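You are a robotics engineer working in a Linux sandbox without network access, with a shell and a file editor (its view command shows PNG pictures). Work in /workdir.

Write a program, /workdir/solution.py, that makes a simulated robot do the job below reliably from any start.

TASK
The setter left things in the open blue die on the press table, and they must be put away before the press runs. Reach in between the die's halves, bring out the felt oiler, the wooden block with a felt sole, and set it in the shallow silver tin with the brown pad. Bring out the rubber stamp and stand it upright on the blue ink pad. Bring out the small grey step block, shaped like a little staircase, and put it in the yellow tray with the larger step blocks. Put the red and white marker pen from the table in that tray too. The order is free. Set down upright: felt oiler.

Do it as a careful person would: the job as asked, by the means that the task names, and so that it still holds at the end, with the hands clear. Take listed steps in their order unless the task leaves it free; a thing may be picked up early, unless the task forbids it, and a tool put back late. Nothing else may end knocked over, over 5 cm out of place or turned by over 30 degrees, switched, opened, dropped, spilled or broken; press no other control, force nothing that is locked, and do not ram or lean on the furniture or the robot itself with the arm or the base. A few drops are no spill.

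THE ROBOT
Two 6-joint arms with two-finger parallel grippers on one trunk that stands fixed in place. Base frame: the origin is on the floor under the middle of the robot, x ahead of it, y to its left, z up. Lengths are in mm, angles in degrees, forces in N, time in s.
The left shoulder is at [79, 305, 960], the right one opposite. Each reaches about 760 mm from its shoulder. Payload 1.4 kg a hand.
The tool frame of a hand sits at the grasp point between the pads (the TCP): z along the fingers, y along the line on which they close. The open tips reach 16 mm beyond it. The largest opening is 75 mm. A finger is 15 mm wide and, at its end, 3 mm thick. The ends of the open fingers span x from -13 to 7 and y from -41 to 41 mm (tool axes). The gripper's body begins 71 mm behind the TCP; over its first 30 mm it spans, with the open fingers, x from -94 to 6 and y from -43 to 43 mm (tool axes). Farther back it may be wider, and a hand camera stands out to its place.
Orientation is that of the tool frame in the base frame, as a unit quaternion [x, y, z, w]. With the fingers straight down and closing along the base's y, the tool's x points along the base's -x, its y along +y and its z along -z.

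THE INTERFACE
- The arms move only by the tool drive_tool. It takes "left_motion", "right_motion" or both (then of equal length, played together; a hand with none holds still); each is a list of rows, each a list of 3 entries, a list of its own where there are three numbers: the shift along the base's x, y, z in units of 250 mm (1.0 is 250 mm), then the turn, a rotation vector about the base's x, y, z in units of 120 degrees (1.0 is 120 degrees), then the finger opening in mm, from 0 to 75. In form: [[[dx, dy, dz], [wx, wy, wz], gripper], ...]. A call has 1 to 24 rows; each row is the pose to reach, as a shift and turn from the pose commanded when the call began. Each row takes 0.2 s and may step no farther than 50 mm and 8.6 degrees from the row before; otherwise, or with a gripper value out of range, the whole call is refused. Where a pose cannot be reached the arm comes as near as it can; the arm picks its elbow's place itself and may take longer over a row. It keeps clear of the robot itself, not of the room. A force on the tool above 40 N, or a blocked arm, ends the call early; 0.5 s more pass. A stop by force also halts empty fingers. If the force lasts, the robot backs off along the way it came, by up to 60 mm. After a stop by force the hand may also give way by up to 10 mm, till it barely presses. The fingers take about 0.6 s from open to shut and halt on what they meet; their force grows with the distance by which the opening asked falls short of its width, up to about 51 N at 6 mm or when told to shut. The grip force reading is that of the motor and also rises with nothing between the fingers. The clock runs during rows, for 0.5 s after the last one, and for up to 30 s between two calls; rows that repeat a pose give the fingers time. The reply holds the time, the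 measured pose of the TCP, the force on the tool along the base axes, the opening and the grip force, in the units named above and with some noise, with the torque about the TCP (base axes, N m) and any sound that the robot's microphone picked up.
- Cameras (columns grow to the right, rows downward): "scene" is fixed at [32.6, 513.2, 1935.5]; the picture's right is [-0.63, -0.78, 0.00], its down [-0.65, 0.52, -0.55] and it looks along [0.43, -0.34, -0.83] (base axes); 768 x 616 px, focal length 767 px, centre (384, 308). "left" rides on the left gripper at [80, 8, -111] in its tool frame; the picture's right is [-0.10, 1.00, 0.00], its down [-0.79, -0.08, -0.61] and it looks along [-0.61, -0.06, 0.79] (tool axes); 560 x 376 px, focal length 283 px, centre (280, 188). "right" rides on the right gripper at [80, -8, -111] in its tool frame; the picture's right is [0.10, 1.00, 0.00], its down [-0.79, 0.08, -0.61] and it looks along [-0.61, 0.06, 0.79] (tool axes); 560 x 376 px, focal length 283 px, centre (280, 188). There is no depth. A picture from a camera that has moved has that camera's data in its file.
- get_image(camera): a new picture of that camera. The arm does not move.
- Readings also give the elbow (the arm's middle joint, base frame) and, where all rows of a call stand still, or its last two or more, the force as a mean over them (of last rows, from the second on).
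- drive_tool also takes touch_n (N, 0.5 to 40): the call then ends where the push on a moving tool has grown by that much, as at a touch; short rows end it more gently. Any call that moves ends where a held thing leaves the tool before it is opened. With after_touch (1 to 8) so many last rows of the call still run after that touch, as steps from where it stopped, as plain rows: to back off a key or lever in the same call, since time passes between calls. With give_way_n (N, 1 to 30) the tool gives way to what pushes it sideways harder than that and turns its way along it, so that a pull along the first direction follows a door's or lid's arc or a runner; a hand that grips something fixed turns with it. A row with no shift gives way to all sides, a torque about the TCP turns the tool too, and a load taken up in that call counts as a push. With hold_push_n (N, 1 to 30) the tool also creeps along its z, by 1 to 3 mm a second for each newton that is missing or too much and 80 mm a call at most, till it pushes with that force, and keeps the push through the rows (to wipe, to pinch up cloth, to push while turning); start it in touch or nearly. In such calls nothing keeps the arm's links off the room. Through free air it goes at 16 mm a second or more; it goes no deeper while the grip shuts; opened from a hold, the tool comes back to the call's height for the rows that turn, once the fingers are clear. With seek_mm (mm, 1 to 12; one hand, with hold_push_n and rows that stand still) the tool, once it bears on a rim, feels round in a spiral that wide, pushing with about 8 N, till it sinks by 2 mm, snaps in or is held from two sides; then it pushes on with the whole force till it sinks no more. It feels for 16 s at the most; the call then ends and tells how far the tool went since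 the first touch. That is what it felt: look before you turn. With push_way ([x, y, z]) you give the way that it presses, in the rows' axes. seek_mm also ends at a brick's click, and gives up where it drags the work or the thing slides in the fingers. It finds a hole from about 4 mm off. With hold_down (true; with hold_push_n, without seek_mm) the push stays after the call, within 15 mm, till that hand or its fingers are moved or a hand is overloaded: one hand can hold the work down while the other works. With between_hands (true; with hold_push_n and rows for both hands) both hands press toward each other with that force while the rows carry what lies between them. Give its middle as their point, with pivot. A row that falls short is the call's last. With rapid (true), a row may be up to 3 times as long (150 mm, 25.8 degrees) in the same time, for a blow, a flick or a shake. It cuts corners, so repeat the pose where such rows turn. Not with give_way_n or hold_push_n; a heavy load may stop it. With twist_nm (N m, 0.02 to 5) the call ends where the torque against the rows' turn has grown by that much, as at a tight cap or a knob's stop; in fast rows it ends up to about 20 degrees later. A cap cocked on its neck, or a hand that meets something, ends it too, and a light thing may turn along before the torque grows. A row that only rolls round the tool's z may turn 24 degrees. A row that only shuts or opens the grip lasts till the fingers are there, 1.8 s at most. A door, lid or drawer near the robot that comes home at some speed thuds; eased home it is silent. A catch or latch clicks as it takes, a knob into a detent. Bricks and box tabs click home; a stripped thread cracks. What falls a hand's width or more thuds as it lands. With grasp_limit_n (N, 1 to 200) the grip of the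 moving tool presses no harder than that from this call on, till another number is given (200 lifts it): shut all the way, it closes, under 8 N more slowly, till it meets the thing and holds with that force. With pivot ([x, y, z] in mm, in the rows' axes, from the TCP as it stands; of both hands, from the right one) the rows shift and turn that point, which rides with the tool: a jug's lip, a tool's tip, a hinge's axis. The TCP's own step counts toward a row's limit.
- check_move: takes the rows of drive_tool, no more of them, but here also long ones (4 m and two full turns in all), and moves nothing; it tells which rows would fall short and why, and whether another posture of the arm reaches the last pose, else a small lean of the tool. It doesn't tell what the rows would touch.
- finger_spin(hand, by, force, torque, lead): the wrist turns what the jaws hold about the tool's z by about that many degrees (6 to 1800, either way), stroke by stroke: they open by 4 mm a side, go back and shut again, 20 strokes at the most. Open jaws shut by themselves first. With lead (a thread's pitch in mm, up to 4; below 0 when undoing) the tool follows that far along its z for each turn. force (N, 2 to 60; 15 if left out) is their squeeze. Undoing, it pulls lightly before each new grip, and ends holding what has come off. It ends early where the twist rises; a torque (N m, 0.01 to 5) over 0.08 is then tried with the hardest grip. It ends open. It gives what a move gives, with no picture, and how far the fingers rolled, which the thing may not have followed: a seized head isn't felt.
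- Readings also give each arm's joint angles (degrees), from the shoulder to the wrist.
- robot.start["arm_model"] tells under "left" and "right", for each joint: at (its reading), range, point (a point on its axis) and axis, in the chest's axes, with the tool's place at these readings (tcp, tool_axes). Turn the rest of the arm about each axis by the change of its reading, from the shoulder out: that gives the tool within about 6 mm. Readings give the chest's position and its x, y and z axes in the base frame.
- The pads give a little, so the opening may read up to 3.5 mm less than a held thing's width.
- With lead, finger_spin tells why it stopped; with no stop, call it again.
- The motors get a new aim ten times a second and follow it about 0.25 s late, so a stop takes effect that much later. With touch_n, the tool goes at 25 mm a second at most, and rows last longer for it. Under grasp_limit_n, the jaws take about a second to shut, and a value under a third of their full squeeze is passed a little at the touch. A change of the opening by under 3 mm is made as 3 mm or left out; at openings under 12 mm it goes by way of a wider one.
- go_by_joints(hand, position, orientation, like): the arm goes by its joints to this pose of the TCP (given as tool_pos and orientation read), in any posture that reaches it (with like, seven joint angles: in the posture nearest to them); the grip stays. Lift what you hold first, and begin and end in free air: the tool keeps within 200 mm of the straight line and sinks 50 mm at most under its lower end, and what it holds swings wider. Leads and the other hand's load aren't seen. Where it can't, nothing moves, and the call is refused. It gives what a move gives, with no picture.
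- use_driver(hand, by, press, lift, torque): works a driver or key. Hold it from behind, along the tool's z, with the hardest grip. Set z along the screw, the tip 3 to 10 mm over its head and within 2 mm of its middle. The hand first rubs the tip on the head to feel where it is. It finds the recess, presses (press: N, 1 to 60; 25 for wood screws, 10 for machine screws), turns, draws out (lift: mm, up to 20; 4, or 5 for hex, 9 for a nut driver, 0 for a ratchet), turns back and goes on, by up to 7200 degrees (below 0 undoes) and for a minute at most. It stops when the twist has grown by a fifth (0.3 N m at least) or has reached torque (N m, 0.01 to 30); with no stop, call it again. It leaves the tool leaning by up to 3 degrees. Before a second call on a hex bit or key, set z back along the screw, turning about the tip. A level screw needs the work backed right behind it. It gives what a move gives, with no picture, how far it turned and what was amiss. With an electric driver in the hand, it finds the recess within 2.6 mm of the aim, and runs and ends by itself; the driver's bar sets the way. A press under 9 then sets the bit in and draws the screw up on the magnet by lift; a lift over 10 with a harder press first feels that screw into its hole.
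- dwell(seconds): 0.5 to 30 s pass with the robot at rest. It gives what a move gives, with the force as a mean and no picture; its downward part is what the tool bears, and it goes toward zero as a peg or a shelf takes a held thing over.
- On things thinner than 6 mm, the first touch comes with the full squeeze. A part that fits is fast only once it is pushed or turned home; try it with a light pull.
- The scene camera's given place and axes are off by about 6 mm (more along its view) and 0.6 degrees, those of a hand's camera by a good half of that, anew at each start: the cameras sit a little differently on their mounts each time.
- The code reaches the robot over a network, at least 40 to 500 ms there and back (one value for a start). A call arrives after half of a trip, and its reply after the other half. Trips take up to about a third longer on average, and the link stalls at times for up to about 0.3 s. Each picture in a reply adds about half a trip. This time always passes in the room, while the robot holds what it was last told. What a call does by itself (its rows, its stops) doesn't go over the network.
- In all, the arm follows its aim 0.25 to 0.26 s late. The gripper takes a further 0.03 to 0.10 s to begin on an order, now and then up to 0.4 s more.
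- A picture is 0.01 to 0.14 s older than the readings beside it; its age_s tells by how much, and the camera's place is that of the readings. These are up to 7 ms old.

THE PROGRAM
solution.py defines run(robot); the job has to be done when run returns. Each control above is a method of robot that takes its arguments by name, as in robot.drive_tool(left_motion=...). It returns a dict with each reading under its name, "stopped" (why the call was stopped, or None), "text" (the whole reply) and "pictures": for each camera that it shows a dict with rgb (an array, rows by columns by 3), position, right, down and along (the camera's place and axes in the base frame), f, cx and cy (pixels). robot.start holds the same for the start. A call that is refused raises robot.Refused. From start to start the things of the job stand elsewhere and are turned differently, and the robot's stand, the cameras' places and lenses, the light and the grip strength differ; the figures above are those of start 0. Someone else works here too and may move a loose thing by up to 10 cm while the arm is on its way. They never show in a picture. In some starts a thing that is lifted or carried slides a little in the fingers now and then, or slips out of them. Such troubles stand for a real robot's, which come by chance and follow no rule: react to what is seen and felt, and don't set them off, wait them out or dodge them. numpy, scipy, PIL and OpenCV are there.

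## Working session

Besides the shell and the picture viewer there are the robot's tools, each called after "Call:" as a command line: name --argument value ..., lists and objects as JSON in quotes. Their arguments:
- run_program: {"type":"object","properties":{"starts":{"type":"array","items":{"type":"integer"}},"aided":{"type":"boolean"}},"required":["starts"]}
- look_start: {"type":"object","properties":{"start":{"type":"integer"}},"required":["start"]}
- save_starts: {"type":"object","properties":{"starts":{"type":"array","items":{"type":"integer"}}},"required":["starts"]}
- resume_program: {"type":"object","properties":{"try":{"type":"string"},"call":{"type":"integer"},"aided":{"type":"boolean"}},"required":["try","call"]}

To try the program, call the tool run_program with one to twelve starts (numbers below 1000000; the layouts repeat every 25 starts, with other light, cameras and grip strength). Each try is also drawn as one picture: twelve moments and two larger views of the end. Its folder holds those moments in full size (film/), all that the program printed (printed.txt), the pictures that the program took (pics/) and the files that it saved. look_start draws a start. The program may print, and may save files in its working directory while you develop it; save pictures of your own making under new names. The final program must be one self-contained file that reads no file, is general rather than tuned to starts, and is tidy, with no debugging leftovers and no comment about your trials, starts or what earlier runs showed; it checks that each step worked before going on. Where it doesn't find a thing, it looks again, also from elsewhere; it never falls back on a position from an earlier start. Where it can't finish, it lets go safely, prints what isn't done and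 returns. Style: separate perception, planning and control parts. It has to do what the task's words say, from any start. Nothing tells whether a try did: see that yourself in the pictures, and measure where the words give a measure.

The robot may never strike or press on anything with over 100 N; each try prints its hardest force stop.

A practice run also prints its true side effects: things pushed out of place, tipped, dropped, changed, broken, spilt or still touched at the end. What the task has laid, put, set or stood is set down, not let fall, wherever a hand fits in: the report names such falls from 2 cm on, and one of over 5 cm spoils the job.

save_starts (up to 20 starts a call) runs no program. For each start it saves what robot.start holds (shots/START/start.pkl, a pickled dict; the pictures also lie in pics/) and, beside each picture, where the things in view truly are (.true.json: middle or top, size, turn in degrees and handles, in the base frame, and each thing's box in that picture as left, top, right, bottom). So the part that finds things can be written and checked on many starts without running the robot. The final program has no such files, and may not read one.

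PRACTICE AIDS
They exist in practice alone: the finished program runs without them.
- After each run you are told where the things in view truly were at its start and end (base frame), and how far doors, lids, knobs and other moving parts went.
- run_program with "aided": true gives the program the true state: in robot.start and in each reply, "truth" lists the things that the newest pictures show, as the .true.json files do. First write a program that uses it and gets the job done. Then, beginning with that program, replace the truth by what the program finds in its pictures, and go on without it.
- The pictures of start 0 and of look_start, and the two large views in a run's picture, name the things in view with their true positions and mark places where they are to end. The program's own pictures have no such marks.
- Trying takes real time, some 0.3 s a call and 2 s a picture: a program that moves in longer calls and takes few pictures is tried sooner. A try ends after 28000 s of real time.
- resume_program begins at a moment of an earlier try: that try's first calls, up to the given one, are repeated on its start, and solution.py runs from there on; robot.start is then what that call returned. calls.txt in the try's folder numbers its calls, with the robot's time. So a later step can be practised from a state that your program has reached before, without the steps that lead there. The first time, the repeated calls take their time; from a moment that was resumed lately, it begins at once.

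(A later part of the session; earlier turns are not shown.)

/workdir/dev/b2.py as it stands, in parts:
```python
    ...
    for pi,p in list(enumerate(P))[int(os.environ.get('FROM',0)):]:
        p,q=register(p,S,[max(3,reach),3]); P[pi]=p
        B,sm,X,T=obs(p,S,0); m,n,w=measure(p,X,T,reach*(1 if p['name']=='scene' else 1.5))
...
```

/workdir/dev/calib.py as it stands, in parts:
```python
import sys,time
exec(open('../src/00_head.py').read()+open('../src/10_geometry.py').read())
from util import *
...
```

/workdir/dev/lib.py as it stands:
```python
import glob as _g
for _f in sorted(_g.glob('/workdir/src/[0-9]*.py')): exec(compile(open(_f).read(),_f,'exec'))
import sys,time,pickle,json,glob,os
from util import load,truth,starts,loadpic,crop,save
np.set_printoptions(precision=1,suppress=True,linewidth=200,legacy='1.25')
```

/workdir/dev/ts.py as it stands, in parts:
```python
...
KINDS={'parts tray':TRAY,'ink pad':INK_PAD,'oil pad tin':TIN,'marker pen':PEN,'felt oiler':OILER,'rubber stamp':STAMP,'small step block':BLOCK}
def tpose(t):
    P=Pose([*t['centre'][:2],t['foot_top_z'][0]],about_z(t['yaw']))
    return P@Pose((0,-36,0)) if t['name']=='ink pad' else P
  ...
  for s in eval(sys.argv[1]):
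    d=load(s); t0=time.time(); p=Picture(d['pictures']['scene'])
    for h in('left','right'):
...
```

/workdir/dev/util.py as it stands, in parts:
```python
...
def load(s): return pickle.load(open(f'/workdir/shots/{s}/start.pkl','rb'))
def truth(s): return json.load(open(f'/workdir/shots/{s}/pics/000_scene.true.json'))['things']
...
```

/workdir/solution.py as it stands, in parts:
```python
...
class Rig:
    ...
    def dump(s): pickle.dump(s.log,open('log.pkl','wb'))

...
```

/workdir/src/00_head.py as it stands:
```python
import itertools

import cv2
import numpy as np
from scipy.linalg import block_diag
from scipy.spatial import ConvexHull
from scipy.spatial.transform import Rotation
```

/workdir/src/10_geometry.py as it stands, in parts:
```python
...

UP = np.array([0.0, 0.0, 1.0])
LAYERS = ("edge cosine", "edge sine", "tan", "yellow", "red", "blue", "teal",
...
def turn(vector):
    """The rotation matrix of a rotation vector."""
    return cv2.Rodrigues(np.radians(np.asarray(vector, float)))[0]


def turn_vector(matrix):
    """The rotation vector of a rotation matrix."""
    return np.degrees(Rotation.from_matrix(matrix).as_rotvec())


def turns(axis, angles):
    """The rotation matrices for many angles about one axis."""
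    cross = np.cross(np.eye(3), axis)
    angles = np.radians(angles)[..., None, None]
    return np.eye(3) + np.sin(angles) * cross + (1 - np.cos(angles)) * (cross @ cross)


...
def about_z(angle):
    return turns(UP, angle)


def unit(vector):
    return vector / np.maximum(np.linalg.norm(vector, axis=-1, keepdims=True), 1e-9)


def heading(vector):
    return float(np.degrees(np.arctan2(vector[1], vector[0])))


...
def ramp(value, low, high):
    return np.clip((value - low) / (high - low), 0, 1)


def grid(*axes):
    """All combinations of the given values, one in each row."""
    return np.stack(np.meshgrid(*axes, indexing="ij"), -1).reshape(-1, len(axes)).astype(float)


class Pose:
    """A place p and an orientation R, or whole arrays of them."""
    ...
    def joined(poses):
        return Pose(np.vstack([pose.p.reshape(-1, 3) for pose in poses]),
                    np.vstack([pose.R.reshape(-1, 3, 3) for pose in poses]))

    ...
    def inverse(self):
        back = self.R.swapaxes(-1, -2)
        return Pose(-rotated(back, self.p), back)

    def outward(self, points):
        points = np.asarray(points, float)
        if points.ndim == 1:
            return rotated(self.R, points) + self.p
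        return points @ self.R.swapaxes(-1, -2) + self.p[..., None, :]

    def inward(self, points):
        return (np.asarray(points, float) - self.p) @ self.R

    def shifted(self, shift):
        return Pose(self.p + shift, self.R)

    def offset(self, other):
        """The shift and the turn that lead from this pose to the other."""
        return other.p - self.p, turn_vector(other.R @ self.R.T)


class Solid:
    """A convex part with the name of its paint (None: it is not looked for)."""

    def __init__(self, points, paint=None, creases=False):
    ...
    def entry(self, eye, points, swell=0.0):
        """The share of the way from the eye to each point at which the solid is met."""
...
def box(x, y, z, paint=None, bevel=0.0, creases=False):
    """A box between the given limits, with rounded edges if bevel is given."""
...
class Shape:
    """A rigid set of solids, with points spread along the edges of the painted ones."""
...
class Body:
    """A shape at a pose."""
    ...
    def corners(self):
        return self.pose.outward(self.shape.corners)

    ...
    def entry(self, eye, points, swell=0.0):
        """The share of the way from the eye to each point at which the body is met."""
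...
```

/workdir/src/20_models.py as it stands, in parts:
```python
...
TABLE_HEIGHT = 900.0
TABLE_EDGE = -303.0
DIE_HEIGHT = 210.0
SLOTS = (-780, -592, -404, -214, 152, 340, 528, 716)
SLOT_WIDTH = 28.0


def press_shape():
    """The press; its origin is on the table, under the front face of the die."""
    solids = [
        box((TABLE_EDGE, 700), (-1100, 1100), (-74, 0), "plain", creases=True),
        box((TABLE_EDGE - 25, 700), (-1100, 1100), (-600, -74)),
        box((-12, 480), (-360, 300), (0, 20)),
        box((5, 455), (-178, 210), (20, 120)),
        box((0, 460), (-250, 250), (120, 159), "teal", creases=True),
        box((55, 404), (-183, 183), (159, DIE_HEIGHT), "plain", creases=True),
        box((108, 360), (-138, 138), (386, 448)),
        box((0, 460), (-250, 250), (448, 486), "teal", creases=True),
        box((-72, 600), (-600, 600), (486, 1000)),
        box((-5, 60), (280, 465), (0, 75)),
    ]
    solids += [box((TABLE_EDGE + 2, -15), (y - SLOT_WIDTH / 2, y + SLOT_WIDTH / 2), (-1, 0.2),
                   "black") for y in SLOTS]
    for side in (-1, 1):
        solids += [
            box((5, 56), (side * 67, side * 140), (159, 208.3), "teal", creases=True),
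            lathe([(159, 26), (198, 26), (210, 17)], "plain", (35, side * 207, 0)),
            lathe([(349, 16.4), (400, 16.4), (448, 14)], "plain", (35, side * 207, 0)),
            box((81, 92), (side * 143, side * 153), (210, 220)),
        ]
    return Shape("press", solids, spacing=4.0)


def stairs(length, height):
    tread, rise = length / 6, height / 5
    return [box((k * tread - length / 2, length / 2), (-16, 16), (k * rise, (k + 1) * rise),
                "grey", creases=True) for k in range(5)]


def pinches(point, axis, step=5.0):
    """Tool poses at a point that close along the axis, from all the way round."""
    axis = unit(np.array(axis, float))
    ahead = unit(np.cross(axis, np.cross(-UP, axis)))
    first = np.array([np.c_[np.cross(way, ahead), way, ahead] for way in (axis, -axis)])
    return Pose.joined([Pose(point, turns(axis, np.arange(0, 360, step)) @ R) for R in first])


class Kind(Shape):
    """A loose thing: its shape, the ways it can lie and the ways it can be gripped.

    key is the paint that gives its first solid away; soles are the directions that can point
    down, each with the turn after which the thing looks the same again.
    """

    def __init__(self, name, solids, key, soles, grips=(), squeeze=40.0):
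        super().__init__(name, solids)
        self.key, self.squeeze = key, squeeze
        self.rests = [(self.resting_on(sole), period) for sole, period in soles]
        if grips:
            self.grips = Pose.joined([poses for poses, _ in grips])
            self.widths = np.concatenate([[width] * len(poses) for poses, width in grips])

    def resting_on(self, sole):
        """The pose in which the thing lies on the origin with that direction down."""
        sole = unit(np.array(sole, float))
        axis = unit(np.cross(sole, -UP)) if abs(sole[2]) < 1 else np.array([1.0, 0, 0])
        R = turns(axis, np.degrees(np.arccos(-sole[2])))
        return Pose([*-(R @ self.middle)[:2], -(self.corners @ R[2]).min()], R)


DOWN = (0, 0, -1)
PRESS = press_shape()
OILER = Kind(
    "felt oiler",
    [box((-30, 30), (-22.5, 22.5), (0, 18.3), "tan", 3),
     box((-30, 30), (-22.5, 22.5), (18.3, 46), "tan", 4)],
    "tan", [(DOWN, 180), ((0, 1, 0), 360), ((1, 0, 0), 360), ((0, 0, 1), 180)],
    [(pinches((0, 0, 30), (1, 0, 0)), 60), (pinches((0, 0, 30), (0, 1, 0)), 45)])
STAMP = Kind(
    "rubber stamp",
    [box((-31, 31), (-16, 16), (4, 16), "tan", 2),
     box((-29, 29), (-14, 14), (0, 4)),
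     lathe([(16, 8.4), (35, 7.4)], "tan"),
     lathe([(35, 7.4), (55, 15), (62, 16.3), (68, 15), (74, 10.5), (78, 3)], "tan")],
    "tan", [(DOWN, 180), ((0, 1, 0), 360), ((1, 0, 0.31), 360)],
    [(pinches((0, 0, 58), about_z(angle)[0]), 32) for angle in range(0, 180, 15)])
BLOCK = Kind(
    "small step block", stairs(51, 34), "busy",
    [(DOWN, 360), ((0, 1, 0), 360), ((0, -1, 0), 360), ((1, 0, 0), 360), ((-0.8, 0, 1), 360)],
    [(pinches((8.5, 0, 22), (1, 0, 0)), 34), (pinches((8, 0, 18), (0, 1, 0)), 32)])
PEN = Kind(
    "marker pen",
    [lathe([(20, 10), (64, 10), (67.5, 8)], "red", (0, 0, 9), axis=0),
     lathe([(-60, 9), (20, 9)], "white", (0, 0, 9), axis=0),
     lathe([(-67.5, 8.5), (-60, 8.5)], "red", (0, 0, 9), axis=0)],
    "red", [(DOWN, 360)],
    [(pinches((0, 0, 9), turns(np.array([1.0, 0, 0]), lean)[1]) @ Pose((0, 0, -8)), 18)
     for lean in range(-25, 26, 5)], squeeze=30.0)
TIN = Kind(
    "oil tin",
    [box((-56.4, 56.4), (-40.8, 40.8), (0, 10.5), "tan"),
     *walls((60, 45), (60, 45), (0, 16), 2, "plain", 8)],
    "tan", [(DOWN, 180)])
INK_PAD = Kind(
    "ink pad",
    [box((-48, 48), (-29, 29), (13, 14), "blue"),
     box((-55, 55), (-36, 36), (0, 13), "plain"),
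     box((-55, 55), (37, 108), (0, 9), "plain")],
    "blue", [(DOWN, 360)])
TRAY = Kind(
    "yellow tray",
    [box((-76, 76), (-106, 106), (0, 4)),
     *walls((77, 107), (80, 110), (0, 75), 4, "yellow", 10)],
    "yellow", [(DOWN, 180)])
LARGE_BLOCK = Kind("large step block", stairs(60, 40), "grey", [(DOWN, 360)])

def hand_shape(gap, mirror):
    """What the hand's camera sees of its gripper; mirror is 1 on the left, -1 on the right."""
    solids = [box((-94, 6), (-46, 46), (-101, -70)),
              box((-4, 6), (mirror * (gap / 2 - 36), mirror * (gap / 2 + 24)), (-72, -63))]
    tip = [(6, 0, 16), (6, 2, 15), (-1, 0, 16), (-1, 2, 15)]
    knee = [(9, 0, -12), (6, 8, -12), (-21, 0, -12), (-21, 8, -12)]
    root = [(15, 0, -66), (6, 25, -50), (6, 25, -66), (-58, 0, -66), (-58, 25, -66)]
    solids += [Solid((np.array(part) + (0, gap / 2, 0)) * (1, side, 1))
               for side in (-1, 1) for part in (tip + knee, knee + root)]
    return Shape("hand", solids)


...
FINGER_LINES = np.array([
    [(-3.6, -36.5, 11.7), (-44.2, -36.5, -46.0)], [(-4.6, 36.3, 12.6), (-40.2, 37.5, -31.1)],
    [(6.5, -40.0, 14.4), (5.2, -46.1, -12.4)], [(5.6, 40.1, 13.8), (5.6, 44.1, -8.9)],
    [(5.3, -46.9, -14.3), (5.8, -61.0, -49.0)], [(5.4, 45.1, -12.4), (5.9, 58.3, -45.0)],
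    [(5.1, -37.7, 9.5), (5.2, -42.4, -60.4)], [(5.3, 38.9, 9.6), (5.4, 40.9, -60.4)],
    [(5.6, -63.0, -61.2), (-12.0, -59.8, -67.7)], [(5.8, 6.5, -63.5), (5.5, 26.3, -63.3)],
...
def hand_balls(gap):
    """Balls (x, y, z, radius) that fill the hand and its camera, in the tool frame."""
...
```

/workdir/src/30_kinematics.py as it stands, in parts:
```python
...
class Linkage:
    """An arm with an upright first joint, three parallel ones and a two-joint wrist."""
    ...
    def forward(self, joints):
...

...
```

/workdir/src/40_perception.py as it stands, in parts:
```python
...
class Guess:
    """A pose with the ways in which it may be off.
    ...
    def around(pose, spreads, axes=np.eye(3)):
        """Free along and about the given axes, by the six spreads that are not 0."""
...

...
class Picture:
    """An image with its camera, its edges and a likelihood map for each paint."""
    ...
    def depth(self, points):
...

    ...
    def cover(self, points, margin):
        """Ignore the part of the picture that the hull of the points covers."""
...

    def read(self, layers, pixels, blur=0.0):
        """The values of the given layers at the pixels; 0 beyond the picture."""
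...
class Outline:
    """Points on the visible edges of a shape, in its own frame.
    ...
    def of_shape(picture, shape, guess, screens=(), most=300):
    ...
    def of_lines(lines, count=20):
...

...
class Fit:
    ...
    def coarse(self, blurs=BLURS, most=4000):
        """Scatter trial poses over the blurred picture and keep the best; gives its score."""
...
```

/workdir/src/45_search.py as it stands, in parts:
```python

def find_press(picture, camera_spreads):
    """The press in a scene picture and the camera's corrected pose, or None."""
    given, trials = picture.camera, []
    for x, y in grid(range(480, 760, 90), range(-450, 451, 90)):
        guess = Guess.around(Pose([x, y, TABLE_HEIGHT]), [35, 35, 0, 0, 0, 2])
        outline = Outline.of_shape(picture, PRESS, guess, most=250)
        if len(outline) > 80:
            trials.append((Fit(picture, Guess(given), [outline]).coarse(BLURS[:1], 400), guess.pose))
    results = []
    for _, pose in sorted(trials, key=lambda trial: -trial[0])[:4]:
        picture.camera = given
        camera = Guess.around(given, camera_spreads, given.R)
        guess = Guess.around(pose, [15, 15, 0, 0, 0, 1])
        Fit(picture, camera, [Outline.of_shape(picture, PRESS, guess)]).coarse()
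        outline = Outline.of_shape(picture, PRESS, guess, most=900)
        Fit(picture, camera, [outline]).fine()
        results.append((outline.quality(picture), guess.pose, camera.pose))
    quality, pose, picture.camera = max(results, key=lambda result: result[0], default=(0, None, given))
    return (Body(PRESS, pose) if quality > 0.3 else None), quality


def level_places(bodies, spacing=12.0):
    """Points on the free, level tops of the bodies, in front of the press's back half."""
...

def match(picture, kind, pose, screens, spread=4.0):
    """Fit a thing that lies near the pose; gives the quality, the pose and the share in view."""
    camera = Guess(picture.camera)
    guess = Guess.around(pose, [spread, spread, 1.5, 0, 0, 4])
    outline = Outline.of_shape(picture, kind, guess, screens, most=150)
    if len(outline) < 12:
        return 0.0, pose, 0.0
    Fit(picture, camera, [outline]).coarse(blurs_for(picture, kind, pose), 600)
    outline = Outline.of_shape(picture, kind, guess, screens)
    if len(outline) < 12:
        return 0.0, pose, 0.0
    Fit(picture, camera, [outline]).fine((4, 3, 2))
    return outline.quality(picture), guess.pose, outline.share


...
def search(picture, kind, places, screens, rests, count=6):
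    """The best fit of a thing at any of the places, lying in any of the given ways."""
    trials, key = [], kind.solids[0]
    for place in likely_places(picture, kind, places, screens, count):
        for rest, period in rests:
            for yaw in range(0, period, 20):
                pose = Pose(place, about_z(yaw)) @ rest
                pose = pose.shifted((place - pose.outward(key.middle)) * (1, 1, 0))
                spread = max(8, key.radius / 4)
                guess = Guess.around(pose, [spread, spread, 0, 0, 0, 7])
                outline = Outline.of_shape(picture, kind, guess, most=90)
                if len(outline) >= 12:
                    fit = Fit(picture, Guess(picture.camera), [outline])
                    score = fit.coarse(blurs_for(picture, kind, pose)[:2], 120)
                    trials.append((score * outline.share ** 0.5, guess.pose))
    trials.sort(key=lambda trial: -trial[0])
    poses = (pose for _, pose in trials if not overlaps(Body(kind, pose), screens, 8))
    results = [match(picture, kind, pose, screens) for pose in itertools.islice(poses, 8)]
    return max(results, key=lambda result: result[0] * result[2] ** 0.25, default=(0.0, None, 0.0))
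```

View /workdir/dev/a.png

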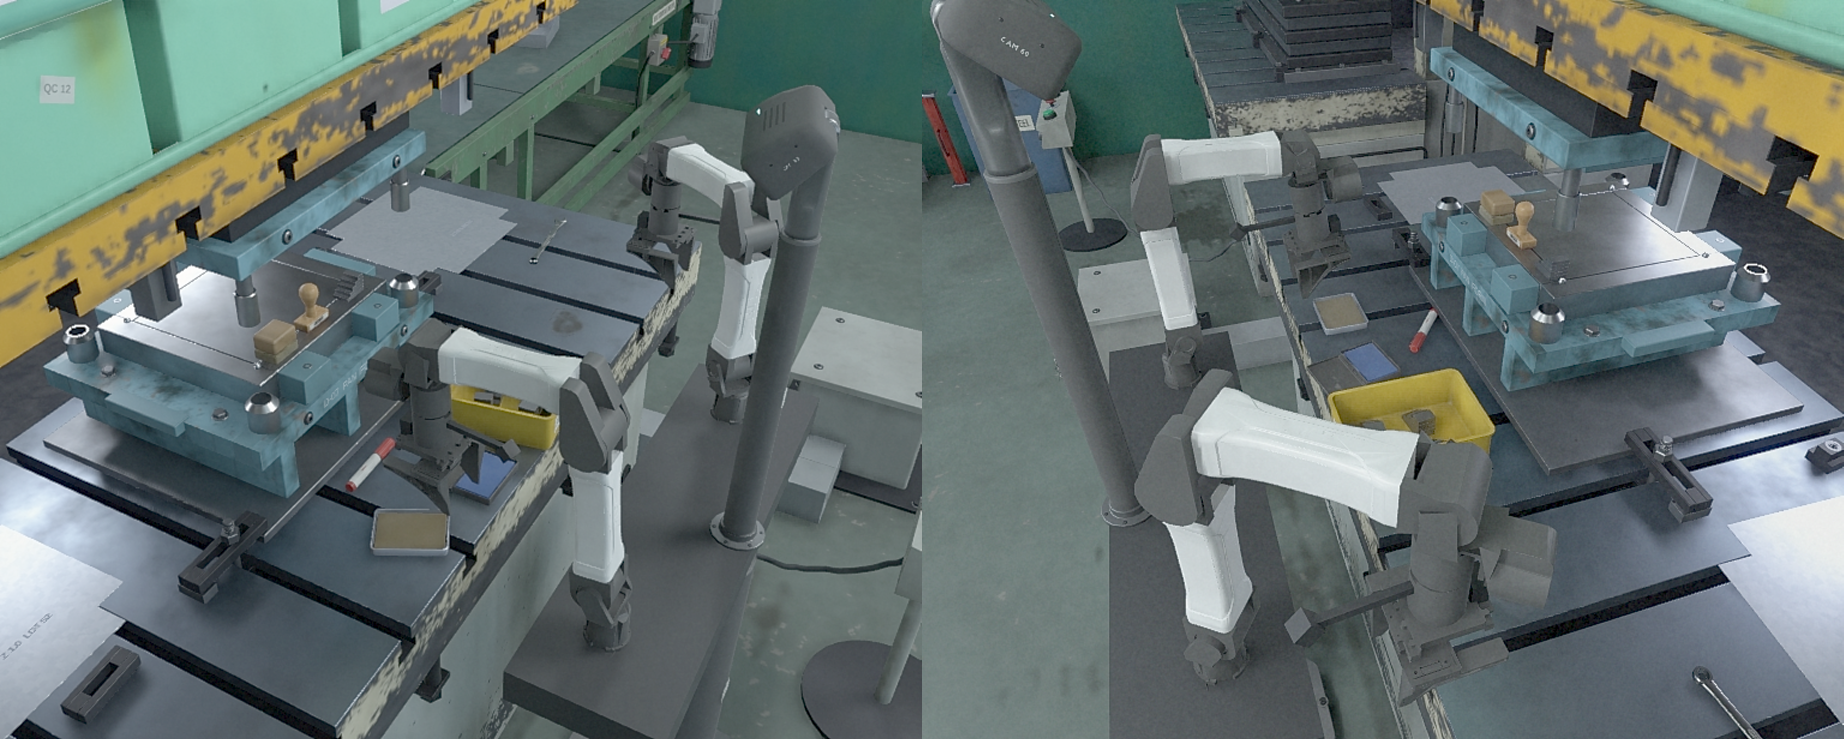

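```bash
cd /workdir/src; python - <<'E'
s=open('20_models.py').read()
s=s.replace("box((TABLE_EDGE - 25, 700), (-1100, 1100), (-600, -74)),","box((TABLE_EDGE - 35, TABLE_EDGE), (-1100, 1100), (-600, -60)),")
s=s.replace('''box((TABLE_EDGE, 700), (-1100, 1100), (-74, 0), "plain", creases=True),''','''box((TABLE_EDGE, 700), (-1100, 1100), (-600, 0), "plain", creases=True),''')
s=s.replace('''def stairs(''','''def stand_shape():
    """The robot's own base plate and its camera pole."""
    return Shape("stand", [box((-120, 150), (-430, 430), (800, 893)),
                           box((-160, 10), (-50, 50), (893, 1600))])


def stairs(''')
# hand goes before the kinds
a=s.index('def hand_shape'); hand=s[a:]; s=s[:a]
s=s.replace('def stairs(',hand.rstrip('\n')+'\n\n\ndef stairs(').rstrip('\n')+'\n\n'
a=s.index('class Kind'); b=s.index('    def resting_on')
s=s[:a]+'''class Kind(Shape):
    """A loose thing: its shape, the ways it can lie and the ways it can be gripped.

    key is the paint that gives its first solid away. soles are the directions that
    can point down, each with the turn after which the thing looks the same again.
    grips are tool poses, each set with the width there and a cost; play is how much
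    wider the fingers open to take it.
    """

    def __init__(self, name, solids, key, soles, grips=(), play=36.0, squeeze=40.0):
        super().__init__(name, solids)
        self.key, self.play, self.squeeze = key, play, squeeze
        self.rests = [(self.resting_on(sole), period) for sole, period in soles]
        skin = np.vstack([self.corners, self.points])
        self.skin = skin[np.unique(skin // 9, axis=0, return_index=True)[1]]
        if grips:
            grips = [(poses[self.fitting(poses, width)], width, cost) for poses, width, cost in grips]
            self.grips = Pose.joined([grip[0] for grip in grips])
            self.widths, self.grip_costs = (
                np.concatenate([[grip[k]] * len(grip[0]) for grip in grips]) for k in (1, 2))

    def opening(self, width):
        return min(FULL_OPENING, width + self.play)

    def fitting(self, poses, width):
        """Which tool poses keep the open hand clear of the thing itself."""
        balls = hand_balls(self.opening(width))
        gaps = Body(self, Pose()).distance(poses.outward(balls[:, :3]).reshape(-1, 3))
        return (gaps.reshape(len(poses), -1) - balls[:, 3]).min(1) > 3

'''+s[b:]
s=s.replace("(1, 0, 0)), 60), (pinches((0, 0, 30), (0, 1, 0)), 45)])","(1, 0, 0)), 60, 2), (pinches((0, 0, 30), (0, 1, 0)), 45, 0)])")
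s=s.replace("about_z(angle)[0]), 32) for","about_z(angle)[0]), 32, 0) for")
s=s.replace("(1, 0, 0)), 34), (pinches((8, 0, 18), (0, 1, 0)), 32)])","(1, 0, 0)), 34, 3), (pinches((8, 0, 20), (0, 1, 0)), 32, 0)])")
s=s.replace('''[(pinches((0, 0, 9), turns(np.array([1.0, 0, 0]), lean)[1]) @ Pose((0, 0, -8)), 18)
     for lean in range(-25, 26, 5)], squeeze=30.0)''','''[(pinches((along, 0, 9), turns(AHEAD, lean)[1]) @ Pose((0, 0, -9 - abs(lean) / 8)), 18,
      (lean / 10) ** 2 + abs(along) / 10) for lean in range(-24, 25, 6) for along in (-18, 0, 18)],
    play=22.0, squeeze=30.0)''')
s=s.replace("else np.array([1.0, 0, 0])","else AHEAD")
s=s.replace("PRESS = press_shape()\n","PRESS = press_shape()\nSTAND = Body(stand_shape(), Pose())\n").replace("SLOT_WIDTH = 28.0\n","SLOT_WIDTH = 28.0\nFULL_OPENING = 75.0\n")
open('20_models.py','w').write(s)
s=open('10_geometry.py').read()
s=s.replace("UP = np.array([0.0, 0.0, 1.0])","AHEAD, LEFT, UP = np.eye(3)")
s=s.replace('''        return other.p - self.p, turn_vector(other.R @ self.R.T)
''','''        return other.p - self.p, turn_vector(other.R @ self.R.T)

    def apart(self, other):
        """The distance and the angle between this pose and the other."""
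        return tuple(np.linalg.norm(part, axis=-1) for part in self.offset(other))
''')
s=s.replace('Rotation.from_matrix(matrix).as_rotvec()','Rotation.from_matrix(np.array(matrix)).as_rotvec()')
open('10_geometry.py','w').write(s)
s=open('00_head.py').read().replace('import itertools','import heapq\nimport itertools\nfrom collections import namedtuple'); open('00_head.py','w').write(s)
E
cat > 47_eyes.py <<'E'

class Room:
    """What is known of the press and of the loose things."""

    def __init__(self, press):
        self.press, self.things, self.blocks = press, {}, []

    def bodies(self, without=None):
        return [self.press, *self.blocks,
                *[body for kind, body in self.things.items() if kind is not without]]

    def put(self, kind, pose):
        """Note where a thing is; what lies in the tray goes along with it."""
        if kind is TRAY and TRAY in self.things:
            tray = self.things[TRAY]
            for body in self.bodies(TRAY)[1:]:
                if lies_in(body, tray):
                    body.pose = pose @ tray.pose.inverse() @ body.pose
        self.things[kind] = Body(kind, pose)


def lies_in(body, tray):
    middle = tray.pose.inward(body.middle)
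    return bool((np.abs(middle - TRAY.middle) < TRAY.corners.max(0) - TRAY.middle).all())


class Eyes:
    """Takes the pictures and keeps the room and the arms' errors up to date from them."""

    def __init__(self, robot, arms):
        self.robot, self.arms = robot, arms
        self.room = self.scene_camera = None

    def _take(self, camera):
        return Picture(self.robot.get_image(camera=camera)["pictures"][camera])

    def learn_mount(self, arm):
        """Find where the camera truly sits on the hand, from the open fingers that it sees."""
        arm.rest(1.0)
        picture = self._take(arm.side)
        arm.stated_mount = arm.linkage.forward(arm.reading).inverse() @ picture.camera
        camera = Guess.around(arm.stated_mount, [3, 3, 4.5, 0.35, 0.35, 0.35], arm.stated_mount.R)
        picture.camera = camera.pose
        fingers = Outline.of_lines(FINGER_LINES * (1, arm.mirror, 1))
        fit = Fit(picture, camera, [fingers])
        fit.coarse()
        fit.fine()
        quality = fingers.quality(picture)
        log("mount", arm.side, camera.value, round(quality, 2))
        if quality > arm.mount_quality:
            arm.mount, arm.mount_quality = camera.pose, quality

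    def scene_picture(self):
        picture = self._take("scene")
        picture.camera = self.scene_camera or picture.camera
        for arm in self.arms:
            middles, radii = arm.balls_at(arm.joints, arm.balls())
            for middle, radius in zip(middles, radii + 10):
                if picture.depth(middle) > 100:
                    picture.cover(middle + radius * about_z(np.arange(0, 360, 45))[:, 0]
                                  @ picture.camera.R.T, 0)
        return picture

    def find_press(self):
        picture = self.scene_picture()
        press = find_press(picture)
        if press:
            self.room, self.scene_camera = Room(press), picture.camera
        return press is not None

    def look_over_scene(self, wanted=()):
        """Check the known things in the scene picture and look for the wanted ones."""
        picture = self.scene_picture()
        return set(self._recognise(picture, wanted, faint=(BLOCK,)))

    def look_from_hand(self, arm, wanted=()):
        """The same with a hand's camera, which also tells where the hand truly is."""
        for _ in range(2):
            picture = self._take(arm.side)
            moved = arm.note_camera(picture.camera)
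            if moved < 1.5:
                break
        picture.camera = arm.mount
        hand = Body(hand_shape(arm.gap, arm.mirror), Pose())
        if arm.held:
            self._check_grip(picture, arm, hand)
        for body in filter(None, (hand, arm.held)):
            for solid in body.shape.solids:
                picture.cover(body.pose.outward(solid.points), 3)

        camera = arm.camera_guess()
        registered = self._register(picture, camera)
        seen = self._recognise(picture, wanted)
        bodies = self.room.bodies()
        guesses = {kind: Guess.around(self.room.things[kind].pose, [20, 20, 0.7, 0, 0, 10])
                   for kind in seen}
        outlines = [Outline.of_shape(picture, kind, guess, self.room.bodies(kind))
                    for kind, guess in guesses.items()]
        if registered:
            outlines.append(Outline.of_shape(picture, PRESS, Guess(bodies[0].pose), bodies[1:], 500))
        if sum(map(len, outlines)) > 20:
            before = camera.pose
            covariance = Fit(picture, camera, outlines).fine((3, 2))
            arm.correct(camera.value, covariance[:len(camera.value), :len(camera.value)])
            for block in self.room.blocks if TRAY not in seen else ():
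                pass
            for kind, guess in guesses.items():
                self.room.put(kind, guess.pose)
        trace(picture, self.room, arm, registered, seen)
        return set(seen)

    def _register(self, picture, camera):
        """Correct a hand camera's pose by the press; tells whether that worked."""
        press, *others = self.room.bodies()
        picture.camera = camera.pose
        for stage in (Fit.coarse, Fit.fine):
            outline = Outline.of_shape(picture, PRESS, Guess(press.pose), others)
            if len(outline) < 40:
                break
            stage(Fit(picture, camera, [outline]))
        else:
            log("  register", round(outline.quality(picture), 2), len(outline), camera.value)
            if outline.quality(picture) > 0.45:
                return True
        camera.value = 0 * camera.value
        picture.camera = camera.pose
        return False

    def _check_grip(self, picture, arm, hand):
        """Measure how the held thing sits in the fingers, where it may have slid or swung."""
        kind, results = arm.held.shape, []
        for swing in (0, 18, -18, 36, -36, 54, -54, 72, -72):
            pose = Pose(R=turns(LEFT, swing)) @ arm.held.pose
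            results.append(match(picture, kind, pose, [hand], [5, 1.5, 5, 2.5, 6, 2.5]))
            if results[-1].quality > SURE:
                break
        best = max(results, key=lambda result: result.quality)
        log("  grip", round(best.quality, 2), round(best.share, 2), len(results), *arm.held.pose.offset(best.pose))
        if best.good:
            arm.held = Body(kind, best.pose)

    def _recognise(self, picture, wanted, faint=()):
        """The kinds that the picture shows, each noted at its place."""
        room, seen = self.room, []
        for kind in LOOSE:
            known, screens = room.things.get(kind), room.bodies(kind)
            if kind is TRAY:
                screens = [body for body in screens if not (known and lies_in(body, known))]
            result = match(picture, kind, known.pose, screens) if known else NO_MATCH
            gone = result.share > 0.7 and kind not in faint
            if not result.good and (kind in wanted or gone):
                log("  miss", kind.name, round(result.quality, 2), round(result.share, 2))
                result = self._search(picture, kind, screens)
            if known and result.share or kind in wanted:
                log("  see", kind.name, round(result.quality, 2), round(result.share, 2))
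            if result.good and (kind not in faint or result.quality > SURE):
                room.put(kind, result.pose)
                seen.append(kind)
                if kind is TRAY:
                    self._find_blocks(picture, TRAY in wanted)
        return seen

    def _search(self, picture, kind, screens):
        places = level_places(screens if kind in CARRIED else screens[:1])
        if kind not in CARRIED:
            places = places[places[:, 2] < TABLE_HEIGHT + 5]
        if kind in self.room.things:
            places = places[np.linalg.norm((places - self.room.things[kind].middle)[:, :2], axis=1) < 220]
        result = search(picture, kind, places, screens, kind.rests[:1])
        if result.quality < SURE and len(kind.rests) > 1:
            result = max(result, search(picture, kind, places, screens, kind.rests[1:], 4),
                         key=lambda result: result.worth)
        return result

    def _find_blocks(self, picture, look_for_more):
        room = self.room
        for block in room.blocks:
            result = match(picture, LARGE_BLOCK, block.pose,
                           [body for body in room.bodies() if body is not block])
            if result.good:
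                block.pose = result.pose
        while look_for_more:
            screens = room.bodies()
            places = level_places(screens, 8.0)
            places = places[[lies_in(Body(BLOCK, Pose(place)), room.things[TRAY]) for place in places]]
            result = search(picture, LARGE_BLOCK, places, screens, LARGE_BLOCK.rests, 3)
            log("  large", round(result.quality, 2), round(result.share, 2))
            look_for_more = result.good
            if result.good:
                room.blocks.append(Body(LARGE_BLOCK, result.pose))

E
python - <<'E'
s=open('/workdir/src/47_eyes.py').read()
s=s.replace('''            before = camera.pose
''','').replace('''            for block in self.room.blocks if TRAY not in seen else ():
                pass
''','').replace('''            places = level_places(screens, 8.0)
            places = places[[lies_in(Body(BLOCK, Pose(place)), room.things[TRAY]) for place in places]]
''','''            places = level_places(screens[1:], 8.0)
            places = places[within(places, room.things[TRAY])]
''').replace('''def lies_in(body, tray):
    middle = tray.pose.inward(body.middle)
    return bool((np.abs(middle - TRAY.middle) < TRAY.corners.max(0) - TRAY.middle).all())
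''','''def within(points, tray):
    """Which points are inside the tray, below its rim."""
    return (np.abs(tray.pose.inward(points) - TRAY.middle) < TRAY.corners.max(0) - TRAY.middle).all(-1)
''').replace('lies_in(body, tray)','within(body.middle, tray)').replace('lies_in(body, known)','within(body.middle, known)')
open('/workdir/src/47_eyes.py','w').write(s)
s=open('/workdir/src/45_search.py').read()
s=s.replace('''def find_press(picture, camera_spreads):
    """The press in a scene picture and the camera's corrected pose, or None."""''','''GOOD, SURE = 0.62, 0.76


class Match(namedtuple("Match", "quality pose share")):
    """How well a thing fits at a pose, and how much of it is in view there."""

    @property
    def good(self):
        return self.quality > GOOD and self.share > 0.3

    @property
    def worth(self):
        return self.quality * self.share ** 0.25


NO_MATCH = Match(0.0, None, 0.0)


def find_press(picture):
    """The press in a scene picture, or None; the picture's camera is corrected by it."""''')
s=s.replace("Guess.around(given, camera_spreads, given.R)","Guess.around(given, [4, 4, 6, 0.45, 0.45, 0.45], given.R)")
s=s.replace("return (Body(PRESS, pose) if quality > 0.3 else None), quality","return Body(PRESS, pose) if quality > 0.45 else None")
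s=s.replace('''def match(picture, kind, pose, screens, spread=4.0):
    """Fit a thing that lies near the pose; gives the quality, the pose and the share in view."""''','''def match(picture, kind, pose, screens, spreads=(5, 5, 1.5, 0, 0, 4)):
    """Fit a thing that lies near the pose, behind the screens."""''').replace("[spread, spread, 1.5, 0, 0, 4]","spreads").replace("return 0.0, pose, 0.0","return Match(0.0, pose, 0.0)").replace("return outline.quality(picture), guess.pose, outline.share","return Match(outline.quality(picture), guess.pose, outline.share)")
s=s.replace("key=lambda result: result[0] * result[2] ** 0.25, default=(0.0, None, 0.0))","key=lambda result: result.worth, default=NO_MATCH)")
open('/workdir/src/45_search.py','w').write(s)
s=open('/workdir/src/20_models.py').read().rstrip('\n')+'''
CARRIED = (BLOCK, PEN, OILER, STAMP)
LOOSE = (TRAY, INK_PAD, TIN, PEN, OILER, STAMP, BLOCK)

'''
open('/workdir/src/20_models.py','w').write(s)
E
cat > 50_planning.py <<'E'

# ----------------------------------------------------------------------------
# Planning: where to look from, how to grip, where to set down and which way to go
# ----------------------------------------------------------------------------

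# Places to set a thing down: its poses, their costs, the height from which it is
# lowered, and how far from upright the hand may lean there.
Places = namedtuple("Places", "poses costs hover lean")
Option = namedtuple("Option", "cost arm grip place")
RELEASE_PLAY = 14.0


def pointing(pitch, yaw):
    """The tool's orientation, raised by pitch from straight down and turned by yaw."""
    return about_z(yaw) @ turns(LEFT, 180 - np.asarray(pitch, float))


def backed_off(tool, share=1.0):
    """The pose from which the hand comes to a grip, and to which it withdraws."""
    return tool.shifted(share * (25 * UP - 60 * tool.R[..., 2]))


def pick_poses(tool):
    return [tool, backed_off(tool, 0.4), backed_off(tool), tool.shifted(22 * UP)]


def strain(arm, joints):
    """The cost of postures; without end near the joints' limits and the stretched arm."""
    joints = joints - arm.error[:6]
    margin = np.minimum(joints - arm.linkage.low, arm.linkage.high - joints)
    base, _, elbow, _, swing, roll = np.moveaxis(joints, -1, 0)
    fine = (margin.min(-1) > 3) & (elbow > 27) & (np.abs(swing - 90) < 66) & (np.abs(base) < 110)
    cost = (3 * np.exp(-margin.clip(0) / 7).sum(-1) + 6 * np.exp((27 - elbow) / 9)
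            + ((swing - 90) / 40) ** 2 + (roll / 110) ** 2)
    return np.where(fine, cost, np.inf)


def clearances(arm, joints, hand, bodies):
    """How far each ball of the arm stays from the bodies, beyond what it has to."""
    middles, radii = arm.balls_at(joints, hand)
    points = middles.reshape(-1, 3)
    gaps = np.min([body.distance(points, 80.0) for body in bodies + [STAND]], axis=0)
    return gaps.reshape(middles.shape[:-1]) - radii - 8 * ramp(radii, 3, 20)


def cheapest(arm, tools, costs, passing, hand, bodies):
    """The tool poses that the arm can take and pass, best first, as (cost, index)."""
    costs = costs + strain(arm, arm.joints_for(tools))
    order, ready = np.argsort(costs)[:min(np.isfinite(costs).sum(), 6000)], []
    for first in range(0, len(order), 100):
        batch = order[first:first + 100]
        while ready and ready[0][0] < costs[batch[0]] + 3:
            yield heapq.heappop(ready)
        joints = np.stack([arm.joints_for(poses) for poses in passing(tools[batch])], 1)
        strains = strain(arm, joints)
        fine = np.isfinite(strains).all(1)
        if fine.any():
            slack = clearances(arm, joints[fine], hand, bodies).min(1)
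            totals = (costs[batch[fine]] + strains[fine].max(1) - strains[fine, 0]
                      + 1.5 * np.exp(-slack.clip(0) / 7).sum(1))
            for total, index, free in zip(totals, batch[fine], slack.min(1) > -0.5):
                if free:
                    heapq.heappush(ready, (total, index))
    yield from sorted(ready)


class FloorMap:
    """How far each point of a level surface is from its rim and from what stands on it."""

    CELL, CORNER, CELLS = 2.0, np.array([100.0, -1300.0]), (1300, 500)

    def __init__(self, bodies, level):
        free = np.zeros(self.CELLS, np.uint8)
        parts = [(body.pose.outward(solid.points), solid) for body in bodies for solid in body.shape.solids]
        for points, solid in sorted(parts, key=lambda part: part[0][:, 2].max()):
            top = points[:, 2].max()
            if top > level - 2.5 and points[:, 2].min() < level + 130:
                cv2.fillConvexPoly(free, cv2.convexHull(self._cells(points)),
                                   int(top < level + 2.5 and solid.paint != "black"))
        self.room = cv2.distanceTransform(free, cv2.DIST_L2, 3) * self.CELL

    def _cells(self, points):
        cells = ((points[..., :2] - self.CORNER) / self.CELL).round()
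        return cells.astype(np.int32)

    def clearance(self, kind, poses):
        cells = self._cells(poses.outward(kind.skin)).clip(0, np.array(self.CELLS[::-1]) - 1)
        return self.room[cells[..., 1], cells[..., 0]].min(-1)


class Planner:
    def __init__(self, room, arms):
        self.room, self.arms = room, arms

    def _free_places(self, kind, frame, points, rests, least, wanted):
        """Poses at the points of the frame that leave some room around the thing."""
        floor = FloorMap(self.room.bodies(kind), frame.outward(points[0])[2])
        points = frame.outward(points)
        cells = floor._cells(points).clip(0, np.array(floor.CELLS[::-1]) - 1)
        points = points[floor.room[cells[:, 1], cells[:, 0]] > least + 8]
        poses, costs = [], []
        for number, (rest, _) in enumerate(rests):
            for yaw in range(0, 360, 15):
                trials = Pose(points, frame.R @ about_z(yaw)) @ rest
                clearance = floor.clearance(kind, trials)
                poses.append(trials[clearance > least])
                costs.append(10 * np.exp((least - clearance[clearance > least]) / wanted) + 2 * (number > 0))
        return Pose.joined(poses), np.concatenate(costs)

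    def goals(self, kind, home):
        """The places at which a thing counts as put away in its home."""
        frame = self.room.things[home].pose
        if home is TRAY:
            points = grid(range(-66, 67, 6), range(-96, 97, 6), [4])
            return Places(*self._free_places(kind, frame, points, kind.rests[:4], 3, 6), 88, 35)
        yaws = grid((0, 180) if home is INK_PAD else (0, 90, 180, 270), (-16, -8, 0, 8, 16))
        costs = (yaws[:, 1] / 8) ** 2 + 4 * (yaws[:, 0] % 180 > 0)
        return Places(frame @ Pose(home.solids[0].high * UP, about_z(yaws.sum(1))), costs, 55, 35)

    def waysides(self, kind, near):
        """Free places on the table at which a thing can be left for another grip."""
        points = grid(TABLE_EDGE + np.array([50, 65, 80, 110, 150, 190]), range(-900, 901, 15), [0])
        poses, costs = self._free_places(kind, self.room.press.pose, points, kind.rests[:3], 8, 12)
        costs = costs + np.linalg.norm(poses.p - near, axis=1) / 100 + 10 * (poses.R[:, 2, 2] < 0.9)
        return Places(poses, costs, 55, 110)

    def picks(self, arm, thing, most=36):
        """The best grips with which the arm can take the thing, as (cost, index)."""
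        kind = thing.shape
        return list(itertools.islice(cheapest(
            arm, thing.pose @ kind.grips, kind.grip_costs, pick_poses,
            hand_balls(kind.opening(kind.widths.max())), self.room.bodies(kind)), most))

    def placings(self, arm, kind, grips, costs, places, width):
        """The ways to set a thing down with any of the grips, best first."""
        def passing(tool):
            return [tool, backed_off(tool, 0.3), backed_off(tool, 0.6), backed_off(tool),
                    tool.shifted(places.hover * 0.4 * UP), tool.shifted(places.hover * UP)]

        down = -np.einsum("pk,gk->pg", places.poses.R[:, 2], grips.R[..., 2])
        near = np.linalg.norm(places.poses.p - arm.linkage.points[0], axis=1)[:, None] < 720
        place, grip = np.nonzero((down > np.cos(np.radians(places.lean))) & near)
        totals = costs[grip] + places.costs[place]
        kept = np.argsort(totals)[:120000]
        place, grip = place[kept], grip[kept]
        for cost, k in cheapest(arm, places.poses[place] @ grips[grip], totals[kept], passing,
                                hand_balls(min(FULL_OPENING, width + RELEASE_PLAY)), self.room.bodies(kind)):
            yield Option(cost, arm, grip[k], places.poses[place[k]])

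    def _options(self, thing, places):
        """The ways to bring the thing to one of the places in one grip, best first."""
        def with_arm(arm):
            kind, picks = thing.shape, self.picks(arm, thing, 150 if len(places.poses) < 100 else 36)
            if picks:
                costs, indices = map(np.array, zip(*picks))
                for option in self.placings(arm, kind, kind.grips[indices], costs, places,
                                            kind.widths[indices].max()):
                    yield option._replace(grip=indices[option.grip])

        return heapq.merge(*map(with_arm, self.arms), key=lambda option: option.cost)

    def first_move(self, thing, goals, stops):
        """The first grip of a way to the goals with so many stops on the table, or None."""
        if not stops:
            return next(self._options(thing, goals), None)
        tried, plans = [], []
        for option in self._options(thing, self.waysides(thing.shape, goals.poses.p.mean(0))):
            if any(far < 70 and angle < 35 for far, angle in map(option.place.apart, tried)):
                continue
            tried.append(option.place)
            rest = self.first_move(Body(thing.shape, option.place), goals, stops - 1)
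            if rest:
                plans.append(option._replace(cost=option.cost + rest.cost))
            if len(plans) >= (4 if stops == 1 else 1) or len(tried) >= 16:
                break
        return min(plans, key=lambda option: option.cost, default=None)

    def viewpoints(self, target, ignoring=None):
        """Postures from which a hand's camera sees the point, best first, as (arm, joints)."""
        options, bodies = [], self.room.bodies()
        spots = target + np.vstack([np.eye(3), -np.eye(3)]) * (25, 25, 12)
        for arm in self.arms:
            pitch, yaw, distance = grid(range(0, 80, 6), range(-45, 46, 15), (230, 270, 320)).T
            R = pointing(pitch, yaw + heading(target - arm.linkage.points[0]))
            sight = R @ arm.mount.R @ unit(np.array([0, -0.27, 1]))
            eyes = target - distance[:, None] * sight
            tools = Pose(eyes - R @ arm.mount.p, R)
            costs = (6 * (1 + sight[:, 2]) + np.abs(distance - 270) / 50 + 20 * (sight[:, 2] > -0.08)
                     + 3 * arm.parked + np.abs(yaw) / 30)
            for cost, k in itertools.islice(
                    cheapest(arm, tools, costs, lambda tool: [tool], arm.balls(), bodies), 25):
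                hidden = np.min([body.entry(eyes[k], spots) for body in self.room.bodies(ignoring)], 0) < 0.97
                options.append((cost + 25 * hidden.mean(), arm, tools[k]))
        return [option[1:] for option in sorted(options, key=lambda option: option[0])]

    def route(self, arm, goal):
        """A smooth, free path of joint angles from the arm's posture to the goal, or None."""
        start, hand, bodies = arm.joints, arm.balls(), self.room.bodies()
        random = np.random.default_rng(0)
        t = np.linspace(0, 1, 31)[:, None]
        line = start + t * (goal - start)
        bows = np.hstack([3 * t * (1 - t) ** 2, 3 * t ** 2 * (1 - t)])
        ends = clearances(arm, line[[0, -1]], hand, bodies)
        best = (np.inf, None)
        for spread, count in ((0, 1), (10, 30), (22, 40), (22, 40), (40, 60), (40, 60), (40, 60)):
            bends = random.normal(size=(count, 2, 6)) + random.normal(size=(count, 1, 6))
            paths = line + bows @ (bends * spread * (0.5, 0.8, 0.8, 0.8, 0.3, 0.3))
            worst = strain(arm, paths[:, 2:-2]).max(1)
            paths = paths[np.isfinite(worst) | (spread == 0)]
            if not len(paths):
                continue
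            tools = arm.pose_at(paths)
            gone = np.linalg.norm(np.diff(tools.p, axis=1, prepend=tools.p[:, :1]), axis=2).cumsum(1)[..., None]
            wanted = np.minimum(np.minimum(ends[0] + 0.2 * gone, ends[1] + 0.2 * (gone[:, -1:] - gone)), 22)
            slack = clearances(arm, paths, hand, bodies)
            short = (wanted - slack).max((1, 2)).clip(0)
            costs = gone[:, -1, 0] / 40 + short + np.abs(paths - line).max((1, 2)) / 10
            if arm.held:
                beyond = TABLE_EDGE + 50 - self.room.press.pose.inward(tools.p)[..., 0]
                costs += beyond.max(1).clip(0) / 5
            costs[(slack < np.minimum(wanted - 2, 5)).any((1, 2))] = np.inf
            k = costs.argmin()
            if costs[k] < best[0]:
                best = (costs[k], paths[k], short[k])
            if best[1] is not None and best[2] < (3 if spread < 20 else 8):
                break
        return best[1]

E
cat > 60_control.py <<'E'

# ----------------------------------------------------------------------------
# Control: driving one arm and its fingers
# ----------------------------------------------------------------------------

class Setback(Exception):
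    """A step did not work out."""


class Dropped(Setback):
    """The held thing has left the fingers."""


class Arm:
    """One arm. error holds what the pictures tell of its joints' offsets and its shift."""

    ROW_LENGTH, ROW_ANGLE, MOST_ROWS = 38.0, 6.8, 22

    def __init__(self, robot, side):
        self.robot, self.side, self.mirror = robot, side, 1 if side == "left" else -1
        chest = Pose(robot.start["chest position"], np.array(robot.start["chest axes"]).T)
        self.linkage = Linkage(robot.start["arm_model"][side], chest)
        self.error, self.covariance = np.zeros(9), np.diag([1.5] + [1.7] * 5 + [7, 7, 3]) ** 2
        self.mount = self.stated_mount = self.held = None
        self.mount_quality, self.opening, self.parked = -1.0, FULL_OPENING, False
        self._note(robot.start)
        self.last_seen = self.reading

    def _note(self, reply):
        self.reading = np.array(reply[f"{self.side}_joint angles"])[JOINTS]
        self.gap = float(np.clip(reply[f"{self.side}_finger_gap"], 0, FULL_OPENING))
        self.force = np.array(reply[f"{self.side}_contact_force"])

    @property
    def joints(self):
        return self.reading + self.error[:6]

    @property
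    def pose(self):
        return self.pose_at(self.joints)

    def pose_at(self, joints):
        return self.linkage.forward(joints).shifted(self.error[6:])

    def joints_for(self, poses):
        return self.linkage.inverse(poses.shifted(-self.error[6:]))

    def balls(self):
        """Balls that fill the hand and what it holds, in the tool frame."""
        if not self.held:
            return hand_balls(self.gap)
        skin = self.held.pose.outward(self.held.shape.skin[::2])
        return np.vstack([hand_balls(self.gap), np.c_[skin, np.full(len(skin), 3.0)]])

    def balls_at(self, joints, hand):
        middles, radii = self.linkage.balls(joints, hand)
        return middles + self.error[6:], radii

    def note_camera(self, stated):
        """Take the posture from a picture; gives how far the camera has crept since."""
        crept = np.linalg.norm((self.linkage.forward(self.reading) @ self.stated_mount).p - stated.p)
        self.reading = self.linkage.inverse(stated @ self.stated_mount.inverse())
        return crept

    def camera_guess(self):
        """The camera's pose; it grows less sure as the arm moves between pictures."""
        doubt = 0.25 + 0.75 * ramp(np.abs(self.reading - self.last_seen).max(), 0, 60)
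        self.covariance = self.covariance + np.diag(doubt * np.array([0.6] * 6 + [1.5] * 3)) ** 2
        self.last_seen, camera = self.reading, self.pose @ self.mount
        twists = np.vstack([self.linkage.twists(self.joints, camera.p - self.error[6:]), np.eye(3, 6)])
        return Guess(camera, twists, self.covariance)

    def correct(self, change, covariance):
        self.error, self.covariance = self.error + change, covariance

    def rest(self, seconds):
        self._note(self.robot.dwell(seconds=seconds))

    def _drive(self, shifts, spins, **options):
        """One call; tells whether it ran to its end, or else stopped at a touch."""
        rows = [[(shift / 250).tolist(), (spin / 120).tolist(), float(self.opening)]
                for shift, spin in zip(shifts, spins)]
        try:
            reply = self.robot.drive_tool(**{f"{self.side}_motion": rows}, **options)
        except self.robot.Refused as refusal:
            raise Setback(f"the robot refused a move ({refusal})") from None
        self._note(reply)
        record(self, reply, len(rows))
        if self.held and self.gap < 8:
            raise Dropped(f"the {self.held.shape.name} slipped out of the fingers")
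        if reply["stopped"] and "touch_n" in options and "touch" in reply["stopped"]:
            return False
        if reply["stopped"] or "out of reach" in reply["text"]:
            raise Setback(f"the {self.side} arm stopped short ({reply['stopped'] or 'out of reach'})")
        return True

    def follow(self, path, pace=1.0, **options):
        """Go along a path of joint angles, easing in and out of every call."""
        self.parked = False
        path = path - self.error[:6]
        poses = self.linkage.forward(path)
        steps = poses[:-1].inverse() @ poses[1:]
        lengths, angles = Pose().apart(steps)
        effort = np.r_[0, np.maximum(lengths / self.ROW_LENGTH, angles / self.ROW_ANGLE).cumsum()]
        rows = max(2.0, effort[-1] * np.pi / 2 / pace + 1)
        calls = int(np.ceil(rows / self.MOST_ROWS))
        eased = (1 - np.cos(np.linspace(0, np.pi, int(np.ceil(rows / calls)) + 1))) / 2
        for call in range(calls):
            marks = effort[-1] * (call + np.r_[eased, 1, 1]) / calls
            poses = self.linkage.forward(np.transpose([np.interp(marks, effort, angle) for angle in path.T]))
            if not self._drive(*poses[0].offset(poses[1:]), **options):
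                return False
        return True

    def slide(self, target, pace=0.6, **options):
        """Move the tool in a straight line."""
        start = self.pose
        shift, spin = start.offset(target)
        shares = np.linspace(0, 1, 9)
        path = self.joints_for(Pose(start.p + shares[:, None] * shift,
                                    np.array([turn(share * spin) for share in shares]) @ start.R))
        if np.isnan(path).any():
            raise Setback(f"the {self.side} arm cannot reach that far")
        return self.follow(path, pace, **options)

    def settle(self, target, within=2.0):
        """Work off what the soft joints leave between the tool and its target."""
        for _ in range(4):
            distance, angle = self.pose.apart(target)
            if distance < within and angle < within:
                break
            self.slide(target)
        log("  settled", *self.pose.offset(target))

    def feel_down(self, target, beyond=9.0):
        """Lower the tool until it bears on something, about at the target's height."""
        for _ in range(6):
            height = self.pose.p[2]
            arrived = self.slide(target.shifted(-beyond * UP), touch_n=7.0)
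            above = self.pose.p[2] - target.p[2]
            log("  feel", arrived, round(above, 1), self.force)
            if arrived or above < 3 or height - self.pose.p[2] < 1:
                break
        return above

    def set_fingers(self, opening, **options):
        self.opening = opening
        self._drive(np.zeros((3, 3)), np.zeros((3, 3)), **options)

E
cat > 70_task.py <<'E'

# ----------------------------------------------------------------------------
# The job
# ----------------------------------------------------------------------------

HOMES = {BLOCK: TRAY, PEN: TRAY, OILER: TIN, STAMP: INK_PAD}
PARKING_HEIGHT = TABLE_HEIGHT + 115


def is_home(thing, home):
    """Whether a thing lies in the tray, or stands upright on the pad that is meant for it."""
    if home.shape is TRAY:
        return bool(within(thing.middle, home))
    pose, pad = home.pose.inverse() @ thing.pose, home.shape.solids[0]
    sole = pose.outward(thing.shape.solids[0].points)
    return bool(pose.R[2, 2] > 0.98 and abs(pose.p[2] - pad.high[2]) < 8
                and (np.abs(sole[:, :2]) < pad.high[:2] + 3).all())


class Job:
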